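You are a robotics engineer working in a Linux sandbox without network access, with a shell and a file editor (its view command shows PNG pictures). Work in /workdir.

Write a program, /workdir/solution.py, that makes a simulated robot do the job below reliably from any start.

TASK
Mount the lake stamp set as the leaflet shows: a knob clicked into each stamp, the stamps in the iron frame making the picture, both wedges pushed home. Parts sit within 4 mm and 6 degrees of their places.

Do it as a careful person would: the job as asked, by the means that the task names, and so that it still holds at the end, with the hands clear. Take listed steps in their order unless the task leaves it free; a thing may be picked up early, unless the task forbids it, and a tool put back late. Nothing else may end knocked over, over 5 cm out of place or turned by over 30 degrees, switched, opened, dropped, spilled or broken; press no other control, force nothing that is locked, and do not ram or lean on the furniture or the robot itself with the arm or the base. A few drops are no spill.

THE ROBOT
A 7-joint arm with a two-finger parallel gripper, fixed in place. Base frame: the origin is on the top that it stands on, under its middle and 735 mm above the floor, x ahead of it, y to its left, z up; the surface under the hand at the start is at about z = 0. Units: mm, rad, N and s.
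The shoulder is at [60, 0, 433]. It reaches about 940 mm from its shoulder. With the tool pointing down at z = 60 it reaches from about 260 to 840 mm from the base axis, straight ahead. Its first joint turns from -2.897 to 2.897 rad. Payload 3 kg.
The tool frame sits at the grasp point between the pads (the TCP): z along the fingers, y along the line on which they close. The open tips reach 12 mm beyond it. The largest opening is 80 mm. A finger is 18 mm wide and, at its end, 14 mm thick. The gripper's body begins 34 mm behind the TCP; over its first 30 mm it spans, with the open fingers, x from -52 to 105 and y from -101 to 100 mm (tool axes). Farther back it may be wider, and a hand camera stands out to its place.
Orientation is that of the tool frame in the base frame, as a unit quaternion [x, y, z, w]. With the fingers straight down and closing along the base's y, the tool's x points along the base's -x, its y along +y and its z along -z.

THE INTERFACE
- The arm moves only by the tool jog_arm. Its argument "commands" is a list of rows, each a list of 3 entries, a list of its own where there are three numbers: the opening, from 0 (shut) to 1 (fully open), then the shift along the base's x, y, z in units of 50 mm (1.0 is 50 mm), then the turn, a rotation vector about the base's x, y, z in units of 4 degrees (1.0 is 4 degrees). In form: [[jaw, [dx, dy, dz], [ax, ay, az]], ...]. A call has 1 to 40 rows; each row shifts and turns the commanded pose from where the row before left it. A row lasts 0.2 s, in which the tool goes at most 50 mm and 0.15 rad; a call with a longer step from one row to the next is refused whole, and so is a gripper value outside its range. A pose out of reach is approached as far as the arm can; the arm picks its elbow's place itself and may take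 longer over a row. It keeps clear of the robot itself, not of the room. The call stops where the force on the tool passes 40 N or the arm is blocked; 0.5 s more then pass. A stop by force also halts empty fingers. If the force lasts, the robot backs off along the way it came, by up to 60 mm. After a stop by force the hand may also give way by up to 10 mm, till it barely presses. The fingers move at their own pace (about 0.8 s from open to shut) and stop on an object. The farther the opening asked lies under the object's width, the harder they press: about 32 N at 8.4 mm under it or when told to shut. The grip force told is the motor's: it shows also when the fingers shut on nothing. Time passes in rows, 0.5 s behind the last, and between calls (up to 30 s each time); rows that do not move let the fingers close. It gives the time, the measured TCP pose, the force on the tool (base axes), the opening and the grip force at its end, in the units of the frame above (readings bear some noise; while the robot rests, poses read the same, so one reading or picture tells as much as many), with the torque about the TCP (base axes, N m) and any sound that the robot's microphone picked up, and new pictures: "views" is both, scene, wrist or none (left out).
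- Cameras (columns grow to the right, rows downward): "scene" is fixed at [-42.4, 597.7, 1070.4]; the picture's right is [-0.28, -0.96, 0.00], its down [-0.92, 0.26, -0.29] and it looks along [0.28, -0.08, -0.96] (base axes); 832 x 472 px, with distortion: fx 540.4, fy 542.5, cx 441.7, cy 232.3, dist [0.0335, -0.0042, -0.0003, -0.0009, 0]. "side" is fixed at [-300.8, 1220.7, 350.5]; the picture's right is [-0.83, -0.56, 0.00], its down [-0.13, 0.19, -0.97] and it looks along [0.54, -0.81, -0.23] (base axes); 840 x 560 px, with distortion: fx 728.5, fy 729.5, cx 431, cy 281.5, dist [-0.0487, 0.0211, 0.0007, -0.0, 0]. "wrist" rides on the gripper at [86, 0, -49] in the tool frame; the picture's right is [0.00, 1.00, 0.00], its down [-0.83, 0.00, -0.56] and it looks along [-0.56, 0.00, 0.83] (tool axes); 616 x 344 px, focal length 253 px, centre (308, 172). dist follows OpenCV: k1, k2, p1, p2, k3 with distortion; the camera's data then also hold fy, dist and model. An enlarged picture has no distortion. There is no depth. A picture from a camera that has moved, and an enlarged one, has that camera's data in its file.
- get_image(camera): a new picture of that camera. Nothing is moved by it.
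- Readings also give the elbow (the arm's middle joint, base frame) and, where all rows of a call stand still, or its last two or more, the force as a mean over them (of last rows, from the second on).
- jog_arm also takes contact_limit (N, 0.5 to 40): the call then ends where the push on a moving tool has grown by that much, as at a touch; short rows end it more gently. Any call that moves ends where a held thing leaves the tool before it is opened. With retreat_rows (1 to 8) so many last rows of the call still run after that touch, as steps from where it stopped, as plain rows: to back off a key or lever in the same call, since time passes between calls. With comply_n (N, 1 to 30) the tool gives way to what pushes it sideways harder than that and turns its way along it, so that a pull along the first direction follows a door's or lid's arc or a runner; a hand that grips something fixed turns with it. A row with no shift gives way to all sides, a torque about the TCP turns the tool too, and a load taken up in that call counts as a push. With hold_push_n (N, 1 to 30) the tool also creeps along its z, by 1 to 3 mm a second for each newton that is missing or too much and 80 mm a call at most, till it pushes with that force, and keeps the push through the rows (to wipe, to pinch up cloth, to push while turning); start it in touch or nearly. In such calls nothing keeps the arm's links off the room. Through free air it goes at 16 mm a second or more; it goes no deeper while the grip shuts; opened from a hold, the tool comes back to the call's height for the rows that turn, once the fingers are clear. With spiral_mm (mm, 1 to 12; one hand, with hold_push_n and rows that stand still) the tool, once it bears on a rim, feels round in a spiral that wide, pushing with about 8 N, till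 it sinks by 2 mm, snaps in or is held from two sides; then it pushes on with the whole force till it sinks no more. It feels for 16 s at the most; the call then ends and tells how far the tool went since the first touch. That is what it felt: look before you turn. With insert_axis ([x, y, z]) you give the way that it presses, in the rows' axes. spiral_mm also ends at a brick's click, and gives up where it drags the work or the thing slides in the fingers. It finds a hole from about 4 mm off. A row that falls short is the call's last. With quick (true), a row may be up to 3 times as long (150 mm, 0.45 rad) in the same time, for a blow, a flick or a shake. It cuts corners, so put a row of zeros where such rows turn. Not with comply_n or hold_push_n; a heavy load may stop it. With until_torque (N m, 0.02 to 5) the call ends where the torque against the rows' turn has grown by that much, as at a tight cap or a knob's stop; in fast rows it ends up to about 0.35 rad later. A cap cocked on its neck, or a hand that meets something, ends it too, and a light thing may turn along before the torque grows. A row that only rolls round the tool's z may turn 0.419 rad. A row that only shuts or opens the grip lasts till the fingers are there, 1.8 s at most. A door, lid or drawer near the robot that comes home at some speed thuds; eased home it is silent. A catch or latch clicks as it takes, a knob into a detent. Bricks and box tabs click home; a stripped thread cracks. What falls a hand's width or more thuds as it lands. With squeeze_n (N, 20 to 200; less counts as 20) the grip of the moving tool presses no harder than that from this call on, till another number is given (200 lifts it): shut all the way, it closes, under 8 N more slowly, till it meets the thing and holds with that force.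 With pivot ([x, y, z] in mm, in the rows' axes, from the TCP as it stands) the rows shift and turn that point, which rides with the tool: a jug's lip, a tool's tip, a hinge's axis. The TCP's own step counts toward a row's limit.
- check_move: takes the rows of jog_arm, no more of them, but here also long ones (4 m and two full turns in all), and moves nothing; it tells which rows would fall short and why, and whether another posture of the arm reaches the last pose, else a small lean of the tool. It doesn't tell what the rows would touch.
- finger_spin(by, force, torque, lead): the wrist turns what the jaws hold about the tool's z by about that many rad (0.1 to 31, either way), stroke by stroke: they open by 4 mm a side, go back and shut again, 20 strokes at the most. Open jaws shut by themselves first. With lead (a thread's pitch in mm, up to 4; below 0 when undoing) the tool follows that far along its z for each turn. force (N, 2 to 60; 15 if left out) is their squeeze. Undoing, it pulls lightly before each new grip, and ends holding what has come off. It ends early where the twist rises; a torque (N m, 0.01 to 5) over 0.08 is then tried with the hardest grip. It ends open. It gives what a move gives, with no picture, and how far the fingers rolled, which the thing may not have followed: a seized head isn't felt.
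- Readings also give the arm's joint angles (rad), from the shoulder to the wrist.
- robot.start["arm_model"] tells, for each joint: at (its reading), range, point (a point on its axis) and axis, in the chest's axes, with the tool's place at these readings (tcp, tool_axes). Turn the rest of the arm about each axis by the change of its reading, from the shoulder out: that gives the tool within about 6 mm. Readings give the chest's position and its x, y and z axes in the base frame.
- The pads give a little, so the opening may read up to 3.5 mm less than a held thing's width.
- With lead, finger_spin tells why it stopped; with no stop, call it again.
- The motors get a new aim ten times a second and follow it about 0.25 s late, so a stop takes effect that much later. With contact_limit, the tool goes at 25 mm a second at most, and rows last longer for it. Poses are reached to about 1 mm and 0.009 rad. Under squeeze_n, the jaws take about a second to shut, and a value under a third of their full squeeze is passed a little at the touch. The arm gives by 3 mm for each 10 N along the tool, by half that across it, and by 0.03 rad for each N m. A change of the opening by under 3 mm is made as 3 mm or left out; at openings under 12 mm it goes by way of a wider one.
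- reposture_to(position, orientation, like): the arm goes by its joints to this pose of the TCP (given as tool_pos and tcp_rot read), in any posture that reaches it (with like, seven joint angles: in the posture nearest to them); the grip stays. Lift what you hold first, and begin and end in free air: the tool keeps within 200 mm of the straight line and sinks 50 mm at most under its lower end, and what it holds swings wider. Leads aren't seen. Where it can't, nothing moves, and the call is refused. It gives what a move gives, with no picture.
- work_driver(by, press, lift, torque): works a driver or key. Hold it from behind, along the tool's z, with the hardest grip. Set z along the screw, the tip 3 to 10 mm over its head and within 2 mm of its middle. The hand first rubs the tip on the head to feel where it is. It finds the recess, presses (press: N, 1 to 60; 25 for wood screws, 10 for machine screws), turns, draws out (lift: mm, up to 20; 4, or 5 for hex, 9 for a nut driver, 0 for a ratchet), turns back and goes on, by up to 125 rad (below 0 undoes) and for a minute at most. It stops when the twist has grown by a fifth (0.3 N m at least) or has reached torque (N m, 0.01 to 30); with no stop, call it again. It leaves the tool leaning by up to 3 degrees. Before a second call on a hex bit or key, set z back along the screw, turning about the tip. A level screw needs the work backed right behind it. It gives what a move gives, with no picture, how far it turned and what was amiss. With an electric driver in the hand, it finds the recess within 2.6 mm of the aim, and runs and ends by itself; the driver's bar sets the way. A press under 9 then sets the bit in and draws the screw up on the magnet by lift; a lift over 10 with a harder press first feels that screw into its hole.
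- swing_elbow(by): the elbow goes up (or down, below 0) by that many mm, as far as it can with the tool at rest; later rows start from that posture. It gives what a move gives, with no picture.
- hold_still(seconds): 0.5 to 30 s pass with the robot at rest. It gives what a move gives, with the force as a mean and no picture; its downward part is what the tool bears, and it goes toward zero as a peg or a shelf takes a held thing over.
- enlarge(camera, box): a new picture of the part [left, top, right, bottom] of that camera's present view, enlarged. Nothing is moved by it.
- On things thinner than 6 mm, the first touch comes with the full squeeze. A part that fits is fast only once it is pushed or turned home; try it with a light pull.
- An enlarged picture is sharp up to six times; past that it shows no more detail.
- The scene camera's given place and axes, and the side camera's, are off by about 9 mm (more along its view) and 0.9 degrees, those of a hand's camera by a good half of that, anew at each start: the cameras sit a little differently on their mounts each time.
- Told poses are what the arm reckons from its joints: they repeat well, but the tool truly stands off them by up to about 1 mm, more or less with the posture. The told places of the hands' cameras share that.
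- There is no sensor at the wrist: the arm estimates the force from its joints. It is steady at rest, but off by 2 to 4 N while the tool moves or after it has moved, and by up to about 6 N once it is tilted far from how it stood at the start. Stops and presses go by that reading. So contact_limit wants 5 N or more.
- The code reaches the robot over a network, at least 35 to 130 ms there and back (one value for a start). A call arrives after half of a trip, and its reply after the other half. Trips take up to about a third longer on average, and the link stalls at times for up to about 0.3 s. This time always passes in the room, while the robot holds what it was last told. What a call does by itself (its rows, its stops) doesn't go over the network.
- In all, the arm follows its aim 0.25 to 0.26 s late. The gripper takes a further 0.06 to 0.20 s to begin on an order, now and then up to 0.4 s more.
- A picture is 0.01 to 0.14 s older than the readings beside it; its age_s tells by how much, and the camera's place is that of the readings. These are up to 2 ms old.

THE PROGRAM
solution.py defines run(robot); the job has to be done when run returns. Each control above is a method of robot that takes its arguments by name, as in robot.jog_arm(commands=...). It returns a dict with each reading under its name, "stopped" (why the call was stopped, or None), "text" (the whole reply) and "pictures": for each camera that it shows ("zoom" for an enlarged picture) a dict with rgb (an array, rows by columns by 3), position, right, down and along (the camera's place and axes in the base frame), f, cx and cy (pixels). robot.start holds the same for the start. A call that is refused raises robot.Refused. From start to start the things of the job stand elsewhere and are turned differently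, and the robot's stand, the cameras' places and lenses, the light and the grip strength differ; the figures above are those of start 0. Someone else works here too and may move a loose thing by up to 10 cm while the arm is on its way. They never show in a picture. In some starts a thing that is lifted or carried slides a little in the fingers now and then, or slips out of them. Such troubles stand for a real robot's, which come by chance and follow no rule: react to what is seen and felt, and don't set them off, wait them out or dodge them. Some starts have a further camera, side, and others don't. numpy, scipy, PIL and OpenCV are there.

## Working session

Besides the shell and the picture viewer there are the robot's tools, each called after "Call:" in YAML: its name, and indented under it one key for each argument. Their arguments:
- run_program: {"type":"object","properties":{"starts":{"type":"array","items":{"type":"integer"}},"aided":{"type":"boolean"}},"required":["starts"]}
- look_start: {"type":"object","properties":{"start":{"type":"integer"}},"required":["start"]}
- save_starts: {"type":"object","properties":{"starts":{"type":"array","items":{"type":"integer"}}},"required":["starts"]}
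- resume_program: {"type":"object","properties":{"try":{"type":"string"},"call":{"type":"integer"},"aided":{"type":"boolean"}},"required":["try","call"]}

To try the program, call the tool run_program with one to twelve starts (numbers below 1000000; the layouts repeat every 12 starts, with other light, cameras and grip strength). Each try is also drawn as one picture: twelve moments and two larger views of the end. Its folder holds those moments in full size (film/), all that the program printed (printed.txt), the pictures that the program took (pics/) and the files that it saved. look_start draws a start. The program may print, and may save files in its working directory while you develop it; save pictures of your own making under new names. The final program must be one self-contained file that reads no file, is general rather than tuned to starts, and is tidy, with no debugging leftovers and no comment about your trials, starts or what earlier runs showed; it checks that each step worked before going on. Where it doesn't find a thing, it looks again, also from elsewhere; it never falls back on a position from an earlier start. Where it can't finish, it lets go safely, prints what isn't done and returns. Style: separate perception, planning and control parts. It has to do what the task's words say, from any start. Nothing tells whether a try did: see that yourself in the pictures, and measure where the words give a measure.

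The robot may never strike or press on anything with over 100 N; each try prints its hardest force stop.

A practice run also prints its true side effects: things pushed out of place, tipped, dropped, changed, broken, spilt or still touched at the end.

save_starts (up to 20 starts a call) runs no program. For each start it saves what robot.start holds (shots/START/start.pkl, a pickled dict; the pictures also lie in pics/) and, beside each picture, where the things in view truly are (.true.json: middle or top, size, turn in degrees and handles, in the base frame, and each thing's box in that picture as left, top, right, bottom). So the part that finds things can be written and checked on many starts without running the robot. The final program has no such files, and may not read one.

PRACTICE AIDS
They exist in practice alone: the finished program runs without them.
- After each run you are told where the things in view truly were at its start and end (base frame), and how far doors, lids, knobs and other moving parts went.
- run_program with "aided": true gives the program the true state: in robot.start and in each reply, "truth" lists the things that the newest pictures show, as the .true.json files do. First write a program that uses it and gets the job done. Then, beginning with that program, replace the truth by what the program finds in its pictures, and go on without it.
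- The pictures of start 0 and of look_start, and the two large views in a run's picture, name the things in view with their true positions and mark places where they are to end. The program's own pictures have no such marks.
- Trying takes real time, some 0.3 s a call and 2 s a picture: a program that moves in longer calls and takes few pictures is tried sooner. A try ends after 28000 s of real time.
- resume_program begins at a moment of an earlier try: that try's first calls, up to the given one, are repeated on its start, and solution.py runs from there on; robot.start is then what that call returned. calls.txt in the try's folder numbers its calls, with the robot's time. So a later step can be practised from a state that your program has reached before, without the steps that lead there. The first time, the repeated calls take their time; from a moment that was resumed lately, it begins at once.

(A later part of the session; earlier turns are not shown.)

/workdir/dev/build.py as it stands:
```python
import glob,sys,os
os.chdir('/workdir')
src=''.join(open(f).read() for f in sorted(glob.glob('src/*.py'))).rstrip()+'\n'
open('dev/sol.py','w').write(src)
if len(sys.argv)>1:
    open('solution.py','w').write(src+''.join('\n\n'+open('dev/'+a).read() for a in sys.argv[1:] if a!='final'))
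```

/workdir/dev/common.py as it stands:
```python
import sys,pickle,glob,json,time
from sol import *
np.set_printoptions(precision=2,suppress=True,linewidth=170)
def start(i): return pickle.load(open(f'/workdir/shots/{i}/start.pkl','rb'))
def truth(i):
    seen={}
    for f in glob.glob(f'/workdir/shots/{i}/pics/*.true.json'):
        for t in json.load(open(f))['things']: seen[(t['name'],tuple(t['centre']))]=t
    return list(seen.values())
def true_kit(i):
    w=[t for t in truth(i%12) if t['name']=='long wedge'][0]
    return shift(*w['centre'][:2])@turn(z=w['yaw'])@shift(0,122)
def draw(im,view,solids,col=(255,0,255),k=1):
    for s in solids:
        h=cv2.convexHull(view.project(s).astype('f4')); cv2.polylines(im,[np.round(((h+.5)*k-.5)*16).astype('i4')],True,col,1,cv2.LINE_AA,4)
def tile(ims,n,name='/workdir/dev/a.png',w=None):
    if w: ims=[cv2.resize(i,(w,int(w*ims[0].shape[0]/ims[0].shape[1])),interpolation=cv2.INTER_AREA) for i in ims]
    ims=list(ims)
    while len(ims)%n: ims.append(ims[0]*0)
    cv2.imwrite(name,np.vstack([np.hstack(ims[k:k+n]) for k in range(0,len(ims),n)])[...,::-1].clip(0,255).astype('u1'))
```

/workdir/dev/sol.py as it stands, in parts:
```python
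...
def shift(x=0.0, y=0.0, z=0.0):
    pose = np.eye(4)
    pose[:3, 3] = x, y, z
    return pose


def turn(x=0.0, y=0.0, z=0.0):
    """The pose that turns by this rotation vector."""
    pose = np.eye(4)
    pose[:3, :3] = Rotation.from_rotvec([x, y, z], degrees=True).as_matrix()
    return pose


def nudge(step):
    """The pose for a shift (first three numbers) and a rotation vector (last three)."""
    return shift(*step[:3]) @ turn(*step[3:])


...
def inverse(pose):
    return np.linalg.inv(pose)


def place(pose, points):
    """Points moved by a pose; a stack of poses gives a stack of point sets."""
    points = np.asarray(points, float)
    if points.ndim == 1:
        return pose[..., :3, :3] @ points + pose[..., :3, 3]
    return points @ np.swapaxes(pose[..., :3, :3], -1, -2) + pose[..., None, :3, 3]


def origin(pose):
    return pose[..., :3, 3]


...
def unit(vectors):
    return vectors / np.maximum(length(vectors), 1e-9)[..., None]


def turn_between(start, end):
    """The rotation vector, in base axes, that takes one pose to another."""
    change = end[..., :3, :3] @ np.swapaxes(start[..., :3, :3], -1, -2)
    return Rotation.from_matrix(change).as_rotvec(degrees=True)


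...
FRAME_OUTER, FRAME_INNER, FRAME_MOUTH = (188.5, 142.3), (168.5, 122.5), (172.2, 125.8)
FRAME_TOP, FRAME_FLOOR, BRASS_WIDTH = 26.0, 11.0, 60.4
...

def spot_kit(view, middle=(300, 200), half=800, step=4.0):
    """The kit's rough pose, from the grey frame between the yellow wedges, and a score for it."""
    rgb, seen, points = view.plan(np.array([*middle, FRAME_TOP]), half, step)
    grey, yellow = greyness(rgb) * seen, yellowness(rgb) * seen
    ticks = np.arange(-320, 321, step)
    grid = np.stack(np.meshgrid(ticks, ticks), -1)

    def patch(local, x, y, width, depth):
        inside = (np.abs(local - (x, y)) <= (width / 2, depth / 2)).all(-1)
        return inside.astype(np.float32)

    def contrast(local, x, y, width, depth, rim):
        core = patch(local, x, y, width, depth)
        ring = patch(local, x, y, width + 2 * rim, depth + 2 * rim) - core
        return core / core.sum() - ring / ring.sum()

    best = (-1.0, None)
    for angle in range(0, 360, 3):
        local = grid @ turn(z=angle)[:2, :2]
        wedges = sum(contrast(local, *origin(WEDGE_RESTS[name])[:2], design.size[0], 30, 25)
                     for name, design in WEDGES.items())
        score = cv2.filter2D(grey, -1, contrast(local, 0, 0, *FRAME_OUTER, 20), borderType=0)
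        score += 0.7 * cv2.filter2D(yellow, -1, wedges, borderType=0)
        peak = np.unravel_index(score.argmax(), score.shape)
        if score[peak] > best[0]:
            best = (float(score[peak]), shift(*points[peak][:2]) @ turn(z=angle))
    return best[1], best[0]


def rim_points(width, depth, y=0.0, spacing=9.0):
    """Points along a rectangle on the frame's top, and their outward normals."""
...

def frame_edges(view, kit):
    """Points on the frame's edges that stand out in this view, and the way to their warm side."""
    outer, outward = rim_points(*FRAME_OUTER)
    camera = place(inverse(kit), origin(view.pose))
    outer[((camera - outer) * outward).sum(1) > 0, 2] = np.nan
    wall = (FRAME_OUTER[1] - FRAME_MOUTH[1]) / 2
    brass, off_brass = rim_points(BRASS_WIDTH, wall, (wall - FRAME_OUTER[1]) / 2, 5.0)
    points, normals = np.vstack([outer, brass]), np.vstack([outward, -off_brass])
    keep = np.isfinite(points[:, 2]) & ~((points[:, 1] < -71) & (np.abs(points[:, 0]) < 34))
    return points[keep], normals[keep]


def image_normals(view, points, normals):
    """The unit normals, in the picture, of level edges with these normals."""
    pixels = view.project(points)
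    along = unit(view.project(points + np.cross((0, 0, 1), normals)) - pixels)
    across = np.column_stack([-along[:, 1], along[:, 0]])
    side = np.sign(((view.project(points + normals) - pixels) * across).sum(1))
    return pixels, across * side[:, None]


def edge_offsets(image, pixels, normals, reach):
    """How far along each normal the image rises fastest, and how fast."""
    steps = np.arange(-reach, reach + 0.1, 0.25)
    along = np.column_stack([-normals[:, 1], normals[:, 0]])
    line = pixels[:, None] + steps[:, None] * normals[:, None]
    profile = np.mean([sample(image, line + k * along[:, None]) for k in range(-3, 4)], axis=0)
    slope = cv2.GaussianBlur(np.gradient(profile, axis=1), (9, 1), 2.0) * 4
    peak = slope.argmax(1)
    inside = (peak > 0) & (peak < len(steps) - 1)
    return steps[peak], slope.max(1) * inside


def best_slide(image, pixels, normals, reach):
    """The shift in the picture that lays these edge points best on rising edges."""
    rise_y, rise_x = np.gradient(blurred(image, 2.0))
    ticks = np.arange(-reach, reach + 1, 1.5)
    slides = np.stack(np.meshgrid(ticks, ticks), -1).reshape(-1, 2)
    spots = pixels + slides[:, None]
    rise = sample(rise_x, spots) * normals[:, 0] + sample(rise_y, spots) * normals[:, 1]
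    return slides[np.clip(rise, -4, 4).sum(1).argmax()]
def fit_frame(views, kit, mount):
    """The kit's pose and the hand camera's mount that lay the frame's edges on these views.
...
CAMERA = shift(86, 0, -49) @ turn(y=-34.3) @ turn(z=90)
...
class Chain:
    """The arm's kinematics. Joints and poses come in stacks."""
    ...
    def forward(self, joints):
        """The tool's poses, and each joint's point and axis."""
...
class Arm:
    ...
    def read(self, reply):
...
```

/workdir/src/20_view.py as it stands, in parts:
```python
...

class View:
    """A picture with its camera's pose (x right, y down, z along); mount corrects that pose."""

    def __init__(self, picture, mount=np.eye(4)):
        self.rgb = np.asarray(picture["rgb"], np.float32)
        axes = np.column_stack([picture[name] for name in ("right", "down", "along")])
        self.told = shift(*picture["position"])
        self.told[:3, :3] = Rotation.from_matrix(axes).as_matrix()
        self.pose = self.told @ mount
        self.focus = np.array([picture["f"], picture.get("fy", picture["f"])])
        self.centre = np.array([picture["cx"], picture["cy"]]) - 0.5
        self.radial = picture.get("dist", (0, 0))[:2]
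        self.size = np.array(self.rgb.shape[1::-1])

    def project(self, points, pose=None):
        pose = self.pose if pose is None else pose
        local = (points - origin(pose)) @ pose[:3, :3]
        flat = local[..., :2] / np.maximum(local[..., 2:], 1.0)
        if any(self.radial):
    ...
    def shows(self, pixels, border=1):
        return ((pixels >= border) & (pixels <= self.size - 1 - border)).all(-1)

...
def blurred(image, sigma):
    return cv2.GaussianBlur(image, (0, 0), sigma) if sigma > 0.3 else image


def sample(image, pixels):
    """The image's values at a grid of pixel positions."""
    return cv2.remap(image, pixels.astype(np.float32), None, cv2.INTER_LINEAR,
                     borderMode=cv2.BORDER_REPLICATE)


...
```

View /workdir/dev/a.png

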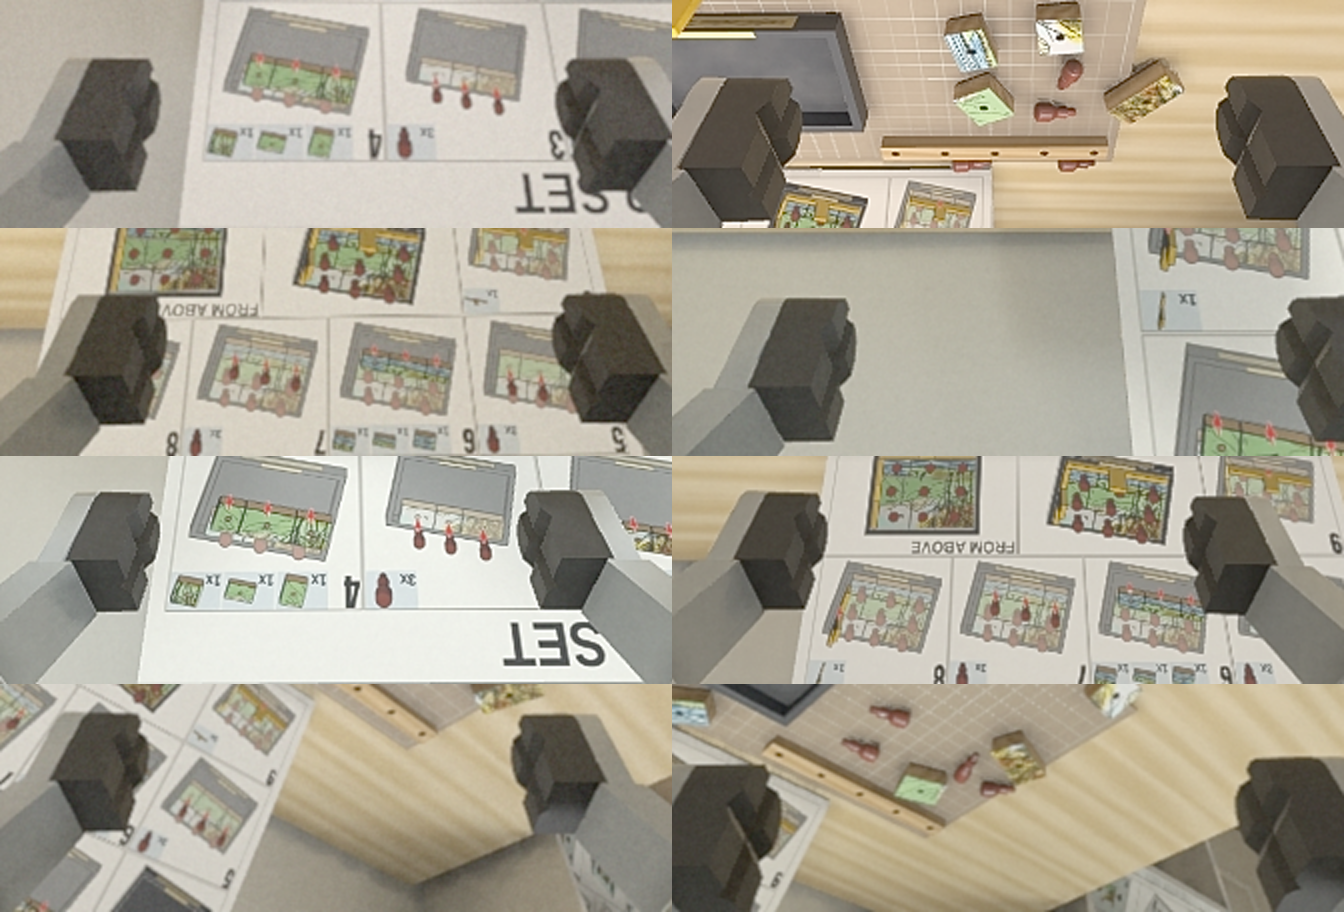

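View /workdir/dev/b.png

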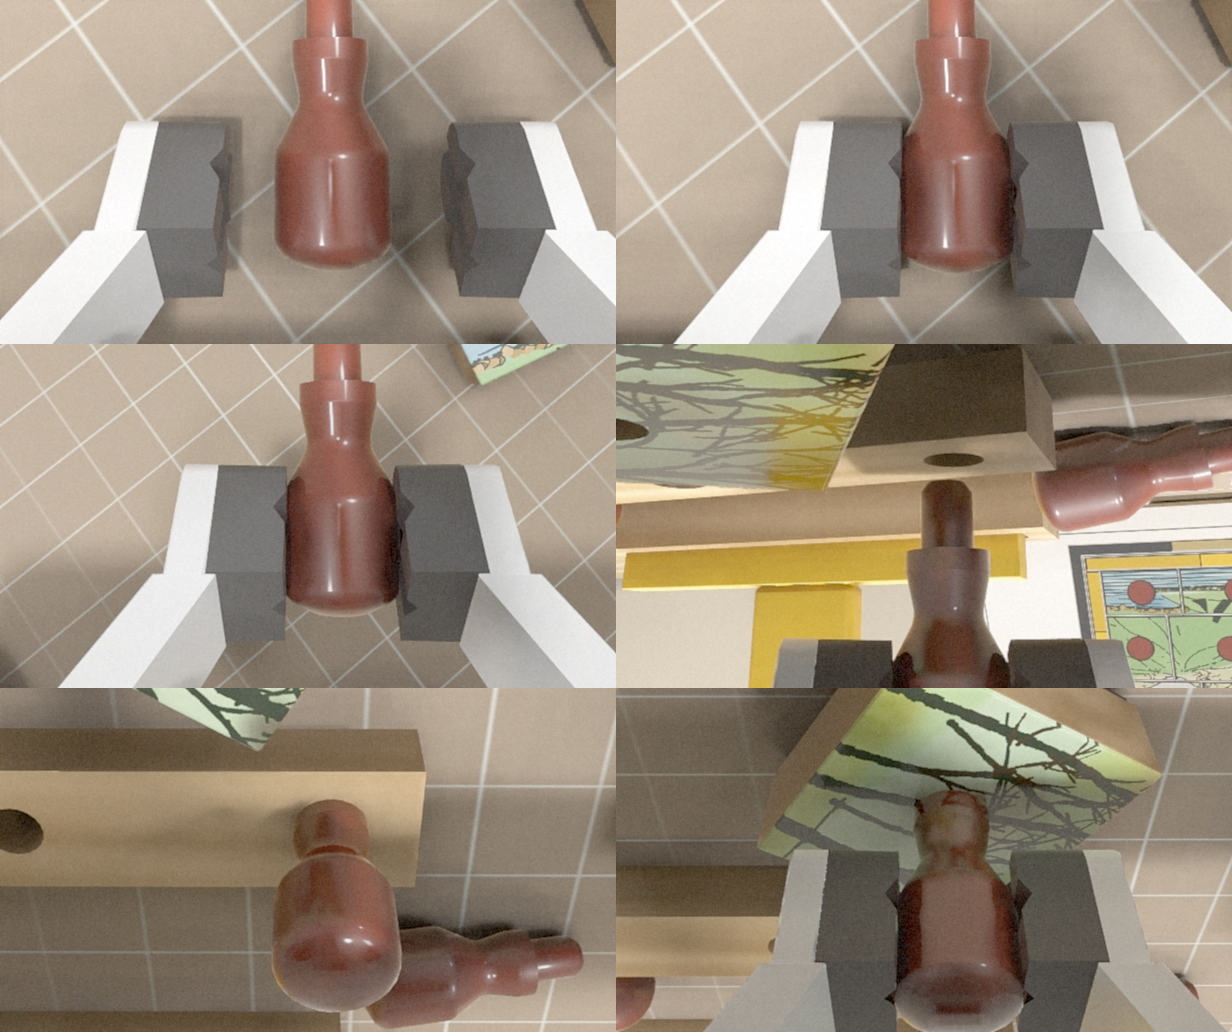

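```bash
cd /workdir/dev; cat >> common.py <<'E'
RUNS={0:'010_start0',6:'010_start6',**{i:f'011_start{i}' for i in (13,14,15,16,17,19,20,21,22,23)}}
def log(i): return pickle.load(open(f'/workdir/runs/{RUNS[i]}/log.pkl','rb'))
E
cat > t.py <<'E'
from common import *
M=[];ims=[];cal={}
for i in RUNS:
    L=log(i)
    M+=[inverse(p['tool'])@View(p).told for p in L]
    k0=spot_kit(View(start(i)['pictures']['scene']))[0]
    kit,mount,share=fit_frame([View(p) for p in L if p['tag']=='frame'],k0,np.eye(4)); cal[i]=(k0,kit,mount)
    S=[p for p in L if p['tag']=='survey']; v=View(S[0],mount); v.rgb=np.median([p['rgb'] for p in S],0).astype('f4'); v.pose=CAMERA@mount
    y,z=np.meshgrid(np.arange(30,65,.1),np.arange(18,-22,-.1))
    a=[sample(v.rgb,v.project(np.stack([y*0+9,s*y,z],-1))) for s in (1,-1)]
    ims+=a
pickle.dump(cal,open('cal0.pkl','wb'))
M=np.array(M); print(M[:,:3,3].mean(0),M[:,:3,3].std(0),turn_between(CAMERA,M).mean(0))
m=np.mean(ims,0); tile([255*(m/255)**.6]+[255*(i/255)**.6 for i in ims[:7]],4)
g=m.mean(-1)
for yy in (42.5,44,46): 
    p=np.gradient(g[:,int((yy-30)*10)]); print('y',yy,'top',18-p[:120].argmin()/10,'bottom',18-(250+p[250:].argmax())/10)
for zz in (10,7,4,1,-2,-5):
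    p=np.gradient(g[int((18-zz)*10)]); print('z',zz,'edge',30+(150+p[150:230].argmax())/10)
E
python3 t.py
```

```text
[ 85.77   0.12 -48.41] [0.68 0.77 0.29] [-0.01  0.08 -0.02]
y 42.5 top 8.7 bottom -11.399999999999999
y 44 top 9.8 bottom -10.0
y 46 top 9.2 bottom -8.5
z 10 edge 49.0
z 7 edge 49.3
z 4 edge 49.3
z 1 edge 49.5
z -2 edge 49.3
z -5 edge 49.4
```

View /workdir/dev/a.png

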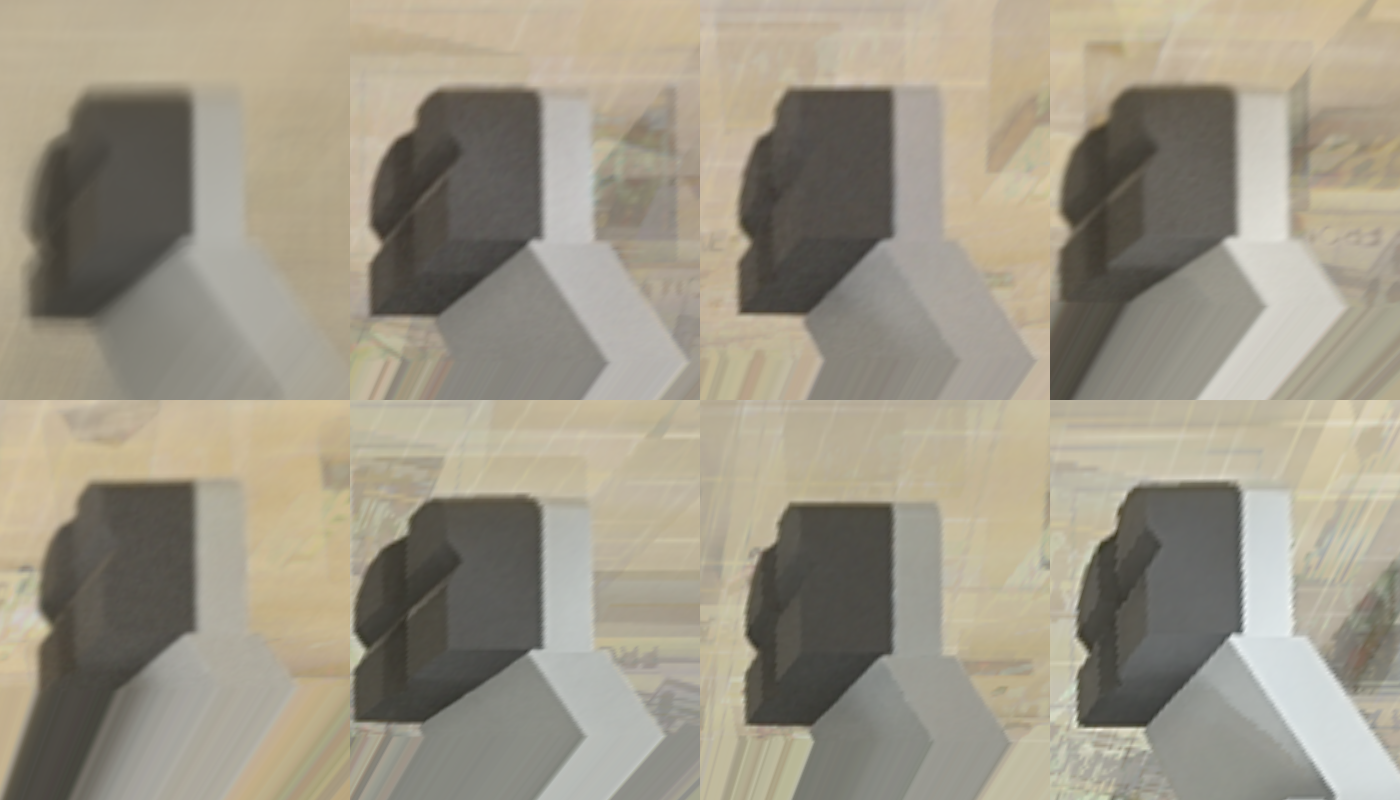

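```bash
cd /workdir/dev; cat > t.py <<'E'
from common import *
for i in (0,6,14):
    L=log(i); ch=Chain(start(i)); print(i)
    s=start(i); T=shift(*s['tool_pos']); T[:3,:3]=Rotation.from_quat(s['tcp_rot']).as_matrix(); print('start',origin(inverse(T)@View(s['pictures']['wrist']).told))
    for p in L[:14]:
        v=View(p); F=ch.forward(p['q'][None])[0][0]
        print(p['tag'][:6],origin(p['tool']),'tool',origin(inverse(p['tool'])@v.told)-origin(CAMERA),'base',origin(v.told)-origin(p['tool']@CAMERA),turn_between(p['tool']@CAMERA,v.told),'fk',origin(F)-origin(p['tool']))
E
python3 t.py
```

```text
0
start [ 86.5    0.97 -47.9 ]
frame [338.7 443.7 197. ] tool [-0.07  1.22  0.98] base [-0.5   1.21 -0.86] [0.04 0.03 0.02] fk [-0.    0.32  0.08]
frame [269.1 444.3 142.5] tool [0.61 0.71 0.78] base [-0.61  0.72 -0.78] [0.05 0.08 0.04] fk [ 0.14 -0.85 -0.48]
frame [296.2 413.1 170. ] tool [-1.21  0.78  0.97] base [-0.78  1.12 -1.07] [-0.1  -0.   -0.02] fk [ 0.54 -0.41  0.11]
frame [321.9 443.6 142.1] tool [-0.59 -1.22  0.66] base [-0.6   1.22 -0.66] [-0.06 -0.15 -0.05] fk [0.77 0.12 0.37]
frame [307.1 473.3 170.7] tool [ 0.9  -0.74  0.86] base [-0.36  1.17 -0.78] [ 0.04 -0.09 -0.  ] fk [-0.38 -0.13  0.23]
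frame [333.6 443.7 109.6] tool [0.07 1.12 0.71] base [-0.42  1.12 -0.57] [-0.02  0.1   0.05] fk [0.59 0.26 0.07]
survey [269.5 751.4 252.6] tool [0.4  1.11 0.6 ] base [-0.4  1.1 -0.6] [0.06 0.07 0.02] fk [0.07 0.04 0.06]
survey [332.7 431.2 271.9] tool [0.52 0.68 1.14] base [-0.79  0.68 -0.97] [-0.02  0.01  0.02] fk [-0.52  0.16  0.2 ]
survey [398.1 110.8 274.4] tool [0.2  1.32 1.09] base [-0.71  1.32 -0.85] [-0.01  0.05 -0.01] fk [-0.26 -0.02  0.09]
survey [204.  111.5 249.9] tool [-0.22  0.85  1.  ] base [-0.61  0.86 -0.81] [ 0.03  0.07 -0.03] fk [-0.6   0.1  -0.14]
survey [ 52.1 433.  272.2] tool [0.17 0.89 0.98] base [-0.42  0.9  -0.9 ] [-0.07  0.07  0.08] fk [0.37 0.78 0.75]
survey [ 53.5 751.3 271.8] tool [0.3  0.96 0.76] base [-0.49  0.96 -0.66] [0.06 0.15 0.04] fk [-0.05  0.16 -0.28]
ripple [289.3 171.1 113.6] tool [-0.51  0.97  0.5 ] base [-0.22  0.99 -0.65] [0.05 0.05 0.04] fk [-0.5  -0.32  0.08]
ripple [295.1 175.  111.5] tool [ 0.2  -1.    0.71] base [-0.46  0.88 -0.74] [ 0.08 -0.1   0.04] fk [-0.46  0.04  0.01]
6
start [ 85.6   0.8 -48.4]
frame [543.6  71.4 196.9] tool [0.21 0.82 0.93] base [ 0.03  1.08 -0.66] [-0.02 -0.06 -0.02] fk [ 0.28 -0.95 -0.38]
frame [492.2 117.4 143.3] tool [0.4  0.66 0.51] base [ 0.15  0.75 -0.52] [ 0.05  0.06 -0.01] fk [-0.36 -0.44 -0.61]
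frame [491.7  77.6 169.8] tool [-0.77  0.26  0.51] base [ 0.29  0.71 -0.58] [-0.14  0.06  0.02] fk [ 0.12 -0.26  0.54]
frame [532.   81.7 141.4] tool [-0.32 -0.93  0.54] base [ 0.39  0.91 -0.54] [-0.09 -0.06 -0.04] fk [ 0.18 -0.18 -0.02]
frame [538.8 114.8 171. ] tool [ 0.84 -0.7   0.85] base [ 0.47  1.05 -0.77] [-0.08 -0.1   0.03] fk [ 0.25 -0.53 -0.37]
frame [539.2  75.1 109.4] tool [0.06 1.04 0.58] base [ 0.45  1.   -0.47] [-0.09  0.06 -0.02] fk [ 0.12 -0.33  0.02]
survey [766.5 294.  270.9] tool [0.13 0.61 0.59] base [ 0.23  0.63 -0.54] [-0.03  0.08 -0.03] fk [ 0.72 -1.45 -0.3 ]
survey [539.7  69.1 271.3] tool [0.38 1.07 0.53] base [ 0.41  1.11 -0.41] [-0.02  0.02 -0.07] fk [ 0.45 -0.45  0.52]
survey [ 358.3 -203.4  273.1] tool [-0.04  0.73  0.3 ] base [ 0.44  0.59 -0.28] [-0.04  0.05 -0.08] fk [ 0.23 -0.26  0.31]
survey [221.9 -64.8 249.2] tool [0.05 1.04 0.72] base [ 0.34  1.15 -0.43] [ 0.05  0.06 -0.01] fk [ 0.25 -0.13  0.08]
survey [342.4 267.9 270.7] tool [0.14 0.8  0.33] base [ 0.4   0.72 -0.29] [ 0.04 -0.03 -0.03] fk [ 0.24 -0.09  0.23]
survey [569.7 493.2 271. ] tool [0.18 0.65 0.89] base [ 0.18  0.75 -0.82] [ 0.01 -0.04 -0.08] fk [-0.16  0.05 -0.36]
ripple [323.3 -88.8 112.7] tool [-0.05  0.8   0.64] base [ 0.25  0.78 -0.61] [-0.05  0.08 -0.02] fk [ 0.34 -0.15  0.25]
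ripple [328.6 -92.  111.8] tool [-0.13 -0.52  0.71] base [ 0.02  0.59 -0.67] [-0.07 -0.08 -0.14] fk [ 0.42 -0.63  0.17]
14
start [ 86.7   0.6 -48.5]
frame [346.5 323.8 197. ] tool [0.   0.63 0.57] base [-0.33  0.63 -0.47] [-0.14  0.04  0.1 ] fk [0.52 0.02 0.6 ]
frame [278.1 324.1 142.5] tool [0.51 1.04 0.53] base [-0.5   1.05 -0.53] [-0.16  0.03  0.11] fk [-0.49  0.13  0.08]
frame [304.  292.4 170.2] tool [-0.81  0.58  0.72] base [-0.58  0.74 -0.79] [-0.08 -0.12  0.07] fk [0.04 0.77 0.06]
frame [330.5 324.1 142.6] tool [-0.49 -0.47  0.59] base [-0.49  0.47 -0.58] [-0.02 -0.1   0.06] fk [-0.6   0.2  -0.21]
frame [314.4 352.9 169.8] tool [ 0.27 -0.33  0.48] base [-0.21  0.4  -0.45] [ 0.   -0.09  0.06] fk [0.55 0.2  0.43]
frame [341.5 324.6 110.1] tool [0.66 0.57 0.7 ] base [-0.92  0.58 -0.27] [-0.11 -0.03  0.03] fk [-0.29  0.16  0.14]
survey [327.2 650.7 270.8] tool [0.01 0.55 0.27] base [-0.09  0.55 -0.26] [-0.1   0.03  0.19] fk [-0.37  0.66  0.8 ]
survey [332.7 330.5 271.5] tool [0.31 0.55 0.77] base [-0.51  0.54 -0.66] [-0.05  0.06  0.08] fk [-0.05  0.22 -0.28]
survey [403.6  11.1 273.4] tool [0.56 0.68 0.72] base [-0.85  0.67 -0.35] [-0.1  -0.03  0.07] fk [-0.07  0.63  0.21]
survey [209.1   8.6 249.6] tool [0.37 0.55 0.64] base [-0.74  0.54 -0.12] [-0.03 -0.06  0.07] fk [0.43 0.02 0.1 ]
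survey [118.6 326.7 273.2] tool [0.34 0.52 0.83] base [-0.72  0.51 -0.55] [-0.04 -0.02  0.05] fk [-0.17  0.51  0.24]
survey [ 47.6 646.7 271.6] tool [0.25 0.45 0.94] base [-0.49  0.45 -0.84] [-0.05  0.08  0.14] fk [ 0.26  0.36 -0.06]
ripple [292.2  59.8 112.9] tool [0.42 0.49 0.71] base [-0.64  0.5  -0.52] [-0.11 -0.02  0.2 ] fk [-0.06 -0.06  0.14]
ripple [294.6  74.8 111.1] tool [-0.34 -0.77  0.36] base [-0.73  0.46 -0.28] [ 0.01 -0.12  0.15] fk [-0.2  -0.25  0.31]
```

```bash
cd /workdir; python3 - <<'E'
s=open('src/20_view.py').read()
a=s.index('class View:'); b=s.index('        self.focus')
s=s[:a]+'''class View:
    """A picture with its camera's pose (x right, y down, z along), as told unless one is given."""

    def __init__(self, picture, pose=None):
        self.rgb = np.asarray(picture["rgb"], np.float32)
        if pose is None:
            axes = np.column_stack([picture[name] for name in ("right", "down", "along")])
            pose = shift(*picture["position"])
            pose[:3, :3] = Rotation.from_matrix(axes).as_matrix()
        self.pose = pose
'''+s[b:]
open('src/20_view.py','w').write(s)
s=open('src/21_frame.py').read()
a=s.index('def frame_edges'); 
s=s[:a]+'''def frame_edges(view, kit):
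    """Points on the frame's edges that stand out in this view, and the way to their warm side."""
    outer, outward = rim_points(*FRAME_OUTER)
    camera = place(inverse(kit), origin(view.pose))
    wall = (FRAME_OUTER[1] - FRAME_MOUTH[1]) / 2
    brass, off_brass = rim_points(BRASS_WIDTH, wall, (wall - FRAME_OUTER[1]) / 2, 5.0)
    away = ((camera - outer) * outward).sum(1) < 0
    points, normals = np.vstack([outer[away], brass]), np.vstack([outward[away], -off_brass])
    keep = (points[:, 1] > -71) | (np.abs(points[:, 0]) > 34)
    return points[keep], normals[keep]


def pad_edges():
    """Points on the edges of the open fingers' dark pads, and the way to their light side."""
    tip = [((9, y, PAD_TIP), (0, 0, 1)) for y in np.linspace(43, 47, 6)]
    seam = [((9, PAD_SEAM, z), (0, 1, 0)) for z in np.linspace(-3, 7, 6)]
    edges = np.array(tip + seam, float)
    return np.swapaxes(np.concatenate([edges, edges * (1, -1, 1)]), 0, 1)


def edge_offsets(image, pixels, normals, reach):
    """How far along each normal the image rises fastest, and how fast."""
    steps = np.arange(-reach, reach + 0.1, 0.125)
    along = np.column_stack([-normals[:, 1], normals[:, 0]])
    line = pixels[:, None] + steps[:, None] * normals[:, None]
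    profile = np.mean([sample(image, line + k * along[:, None]) for k in range(-3, 4)], axis=0)
    slope = cv2.GaussianBlur(np.gradient(profile, axis=1), (21, 1), 4.0) * 8
    peak = slope.argmax(1)
    inside = (peak > 0) & (peak < len(steps) - 1)
    return steps[peak], slope.max(1) * inside


def best_slide(image, pixels, normals, reach):
    """The shift in the picture that lays these edge points best on rising edges."""
    rise_y, rise_x = np.gradient(blurred(image, 2.0))
    ticks = np.arange(-reach, reach + 1, 1.5)
    slides = np.stack(np.meshgrid(ticks, ticks), -1).reshape(-1, 2)
    spots = pixels + slides[:, None]
    rise = sample(rise_x, spots) * normals[:, 0] + sample(rise_y, spots) * normals[:, 1]
    return slides[np.clip(rise, -4, 4).sum(1).argmax()]


class Edges:
    """Where a view shows the edges through some points; these lie in the plane with axis facing."""

    def __init__(self, view, image, pose, points, normals, facing, reach, slide=0.0):
        spots, pixels = place(pose, points), view.project(place(pose, points))
        along = unit(view.project(place(pose, points + np.cross(facing, normals))) - pixels)
        across = np.column_stack([-along[:, 1], along[:, 0]])
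        across *= np.sign(((view.project(place(pose, points + normals)) - pixels) * across).sum(1))[:, None]
        scale = view.scale(spots)
        if slide:
            pixels = pixels + best_slide(image, pixels, across, slide * scale.mean())
        offsets, rise = edge_offsets(image, pixels, across, max(2.0, reach * scale.mean()))
        shown = view.shows(pixels, 6)
        keep = shown & (rise > 1.0)
        self.view, self.points, self.sought = view, points[keep], shown.sum()
        self.pixels = (pixels + offsets[:, None] * across)[keep]
        self.across = (across / scale[:, None])[keep]

    def misses(self, pose, camera=None):
        """How far, in mm, the points lie off their edges with the body in this pose."""
        pixels = self.view.project(place(pose, self.points), camera)
        return ((pixels - self.pixels) * self.across).sum(1)


def fit_frame(shots, kit):
    """The kit's pose and the camera's pose on the tool, from pictures of the frame and the pads.

    The shots are pairs of a picture and the tool's pose. Also gives the share of edge points
    that were found in their place.
    """
    def unpack(x):
        return kit @ shift(*x[:3]) @ turn(z=x[3]), CAMERA @ nudge(x[4:])

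    def misses(x):
        now_kit, camera = unpack(x)
        return np.concatenate([0.3 * x / spread] + [3 * edges.misses(np.eye(4), camera) for edges in pads]
                              + [edges.misses(now_kit, tool @ camera) for edges, tool in rims])

    steady = dict(shots[0][0], rgb=np.median([picture["rgb"] for picture, _ in shots], axis=0))
    x, spread = np.zeros(10), np.array([30, 30, 0.5, 10, 3, 3, 8, 0.4, 0.4, 0.4])
    for stage, reach in enumerate((5.0, 4.0, 2.5, 2.5, 1.5, 1.0, 1.0)):
        now_kit, camera = unpack(x)
        rims, pads = [], []
        for picture, tool in shots:
            view = View(picture, tool @ camera)
            image = view.rgb[..., 0] - view.rgb[..., 2] * (stage < 4)
            edges = Edges(view, image, now_kit, *frame_edges(view, now_kit), (0, 0, 1), reach, 16 * (stage < 2))
            rims.append((edges, tool))
        if stage >= 3:
            view = View(steady, camera)
            pads.append(Edges(view, view.rgb.mean(-1), np.eye(4), *pad_edges(), (1, 0, 0), reach))
        fit = least_squares(misses, x, loss="soft_l1" if stage < 5 else "cauchy", f_scale=reach / 2)
        x = fit.x
    found = (np.abs(fit.fun[len(x):]) < 0.8).sum()
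    return *unpack(x), found / max(40, sum(edges.sought for edges in [*pads, *dict(rims)]))
'''
s=s.replace('def spot_kit','PAD_TIP, PAD_SEAM = 9.3, 49.3\n\n\ndef spot_kit')
open('src/21_frame.py','w').write(s)
E
cd dev; python3 build.py; cat > t.py <<'E'
from common import *
import sol
L=pickle.load(open('/workdir/runs/008_start0/log.pkl','rb'))
for p in L[5:11]:
    if p['cam']=='wrist':
        T=np.eye(4);T[:3,:3]=p['R']; print(turn_between(T@CAMERA,View(p).pose),p['cx'],p['cy'])
cal0=pickle.load(open('cal0.pkl','rb'))
def shots(i):
    L=log(i); S=[p for p in L if p['tag']=='survey']; return [(p,p['tool']) for p in L if p['tag']=='frame'],S
src=open('sol.py').read().replace('steady = dict(shots[0][0], rgb=np.median([picture["rgb"] for picture, _ in shots], axis=0))','steady=STEADY')
src=src.replace('3 * edges.misses','PADW * edges.misses').replace('    found = (np','    global DBG; DBG=(rims,pads)\n    found = (np')
G={}; exec(src,G)
for w in (0.001,3):
  G['PADW']=w; R=[];PP=[]
  for i in RUNS:
    sh,S=shots(i); G['STEADY']=dict(S[0],rgb=np.median([p['rgb'] for p in S],0))
    t=time.time(); kit,cam,share=G['fit_frame'](sh,cal0[i][0]); tk=true_kit(i); rims,pads=G['DBG']
    m=pads[0].misses(np.eye(4),cam); pts=pads[0].points; tip=pts[:,2]>8
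    pm=[np.median(m[(tip==a)&(np.sign(pts[:,1])==b)]) for a in (1,0) for b in (1,-1)]
    per=[]
    for e,tool in rims:
        r=least_squares(lambda x:e.misses(kit@shift(x[0],x[1])@turn(z=x[2]),tool@cam),np.zeros(3),loss='cauchy',f_scale=.3); per.append(r.x)
    d=inverse(CAMERA)@cam
    print(i,origin(kit)-origin(tk),'%.2f'%turn_between(tk,kit)[2],'mount',origin(d),turn_between(np.eye(4),d),'%.2f'%share,'pads',np.array(pm),'perview',np.std(per,0)); R.append([*(origin(kit)-origin(tk)),turn_between(tk,kit)[2],*origin(d),*pm]); PP.append(per)
  print(np.mean(R,0),np.std(R,0),time.time()-t); print(np.mean(PP,0).T)
E
python3 t.py
```

```text
[0.05 0.   0.06] 308.0 -104.9
[0.05 0.   0.06] 308.0 -104.9
[ 0.06  0.12 -0.04] 309.3 -106.9
[0.02 0.05 0.05] 300.9 48.5
0 [-0.08  0.37  1.41] 0.19 mount [-5.61 -1.82 -0.97] [-0.26  0.35 -0.24] 0.90 pads [-0.37 -0.08  0.13 -0.28] perview [0.1  0.39 0.05]
6 [ 0.15 -0.45  0.98] 0.00 mount [-6.14 -1.11  8.25] [0.13 0.39 0.61] 0.93 pads [ 0.12  0.22  0.36 -0.39] perview [0.09 0.11 0.04]
13 [ 0.33 -0.25  0.64] 0.16 mount [-10.51   0.09   4.87] [ 0.5  -0.35  0.1 ] 0.80 pads [0.13 0.38 0.58 0.2 ] perview [0.09 0.12 0.05]
14 [-0.6  -0.24  0.  ] 0.14 mount [ -1.34   0.01 -11.53] [ 0.36  0.3  -0.01] 0.86 pads [-0.79 -0.53 -0.04 -0.13] perview [0.17 0.17 0.05]
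15 [-0.31 -0.1   1.62] 0.10 mount [-3.43  0.9   4.79] [-0.26 -0.05 -0.18] 0.80 pads [ 0.64  0.66  0.59 -0.3 ] perview [0.09 0.1  0.07]
16 [-0.74  0.16  0.39] -0.43 mount [1.43 3.96 5.59] [0.09 0.39 0.39] 0.85 pads [-0.21 -0.62 -0.09  0.08] perview [0.23 0.21 0.09]
17 [-0.41 -0.83  0.45] -0.48 mount [3.31 0.58 2.42] [0.14 0.37 0.45] 0.84 pads [ 0.06 -0.48  0.58 -0.36] perview [0.28 0.15 0.09]
19 [-0.63  0.3   0.67] 0.04 mount [-0.99  0.39  6.62] [-0.1   0.41  0.76] 0.80 pads [-0.23 -0.33  0.17 -0.28] perview [0.1  0.1  0.06]
20 [-0.49 -0.84  0.08] -0.05 mount [-0.44  4.31  3.03] [0.04 0.21 0.3 ] 0.81 pads [-0.64 -0.5  -0.15 -0.34] perview [0.12 0.13 0.07]
21 [-1.03  0.4  -0.27] -0.77 mount [  1.28  -1.01 -11.95] [ 0.28 -0.29  0.04] 0.81 pads [-0.44   nan  0.   -0.14] perview [0.11 0.3  0.06]
22 [-0.83 -0.76 -4.09] -0.23 mount [ 4.26 -0.09 -0.96] [-0.12 -0.41 -0.02] 0.56 pads [ nan 0.56 0.19 0.01] perview [0.23 0.21 0.2 ]
23 [0.58 0.09 1.7 ] -0.07 mount [-0.41  0.58 10.82] [0.29 0.42 0.62] 0.84 pads [ 0.12  0.1  -0.49 -0.41] perview [0.08 0.25 0.06]
[-0.34 -0.18  0.3  -0.12 -1.55  0.57  1.75   nan   nan  0.15 -0.2 ] [0.47 0.44 1.45 0.29 4.07 1.77 6.85  nan  nan 0.32 0.19] 0.1774768829345703
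[[-0.02  0.08  0.02  0.01  0.06 -0.08]
 [ 0.01 -0.08  0.19 -0.1   0.08  0.03]
 [ 0.01 -0.03  0.01 -0.05 -0.03  0.02]]
0 [-0.08  0.34  1.56] 0.00 mount [-5.   -1.57 -1.08] [-0.22  0.21 -0.1 ] 0.92 pads [-0.08  0.06  0.03 -0.03] perview [0.14 0.38 0.05]
6 [ 0.11 -0.43  0.84] -0.08 mount [-5.43 -1.24  8.37] [0.12 0.23 0.65] 0.92 pads [-0.05  0.05  0.03 -0.05] perview [0.14 0.1  0.03]
13 [ 0.39 -0.22  0.98] -0.00 mount [-10.08  -0.63   4.37] [ 0.34 -0.45  0.24] 0.79 pads [-0.04  0.06  0.04 -0.04] perview [0.16 0.21 0.04]
14 [-0.47 -0.23  0.47] -0.01 mount [ -1.02   0.71 -12.02] [0.47 0.22 0.13] 0.86 pads [-0.04  0.    0.    0.01] perview [0.24 0.13 0.04]
15 [-0.37 -0.06  1.11] 0.07 mount [-2.7   0.24  5.22] [-0.36 -0.21 -0.17] 0.83 pads [-0.03  0.06  0.04 -0.04] perview [0.1  0.14 0.07]
16 [-0.64  0.15  0.75] -0.17 mount [0.9  4.28 5.21] [0.14 0.53 0.16] 0.85 pads [ 0.04 -0.08 -0.01  0.03] perview [0.25 0.24 0.08]
17 [-0.44 -0.9   0.75] -0.19 mount [3.57 0.62 2.08] [0.14 0.34 0.15] 0.82 pads [ 0.02 -0.03  0.04 -0.01] perview [0.3  0.16 0.08]
19 [-0.58  0.31  0.83] 0.07 mount [-0.7   0.66  6.41] [-0.06  0.34  0.72] 0.79 pads [-0.01 -0.01  0.02 -0.03] perview [0.13 0.11 0.05]
20 [-0.46 -0.87  0.33] -0.13 mount [-0.18  5.03  2.86] [0.16 0.15 0.36] 0.82 pads [-0.02  0.03  0.02 -0.03] perview [0.12 0.15 0.07]
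21 [-0.93  0.45  0.36] -0.36 mount [  0.68  -0.29 -12.57] [ 0.38 -0.14 -0.35] 0.84 pads [ 0.05 -0.14 -0.01  0.04] perview [0.17 0.31 0.07]
22 [-0.84 -0.77 -5.1 ] -0.27 mount [3.14 0.09 0.42] [-0.   -0.14 -0.04] 0.52 pads [-0.77  0.02 -1.37  0.02] perview [0.26 0.15 0.13]
23 [0.53 0.09 1.05] -0.07 mount [-0.47  1.   11.57] [0.44 0.42 0.61] 0.84 pads [ 0.    0.   -0.07 -0.04] perview [0.11 0.29 0.05]
[-0.32 -0.18  0.33 -0.09 -1.44  0.74  1.74 -0.08  0.   -0.11 -0.01] [0.44 0.46 1.67 0.13 3.7  1.91 7.06 0.21 0.06 0.38 0.03] 0.19376397132873535
[[-0.01  0.06  0.08  0.03  0.05 -0.1 ]
 [ 0.01 -0.05  0.15 -0.13  0.05  0.06]
 [ 0.03 -0.02 -0.02 -0.04 -0.01  0.01]]
numpy/_core/fromnumeric.py:3860: RuntimeWarning: Mean of empty slice.
  return _methods._mean(a, axis=axis, dtype=dtype,
numpy/_core/_methods.py:144: RuntimeWarning: invalid value encountered in scalar divide
  ret = ret.dtype.type(ret / rcount)
```

```bash
cd /workdir/dev; cat > t2.py <<'E'
exec(open('t.py').read().split('for w in (0.001')[0].replace("print(turn_b","(turn_b"))
G['PADW']=3; i=22
sh,S=shots(i); G['STEADY']=dict(S[0],rgb=np.median([p['rgb'] for p in S],0))
kit,cam,share=G['fit_frame'](sh,cal0[i][0]); rims,pads=G['DBG']; ims=[]
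for e,tool in rims:
    im=e.view.rgb.astype('u1').copy()
    for u in e.pixels: cv2.circle(im,tuple(np.round(u).astype(int)),2,(0,255,0),-1)
    for u in e.view.project(place(kit,e.points),tool@cam): cv2.circle(im,tuple(np.round(u).astype(int)),1,(255,0,255),-1)
    ims.append(im)
tile(ims,2)
E
python3 t2.py
```

```text
(no output)
```

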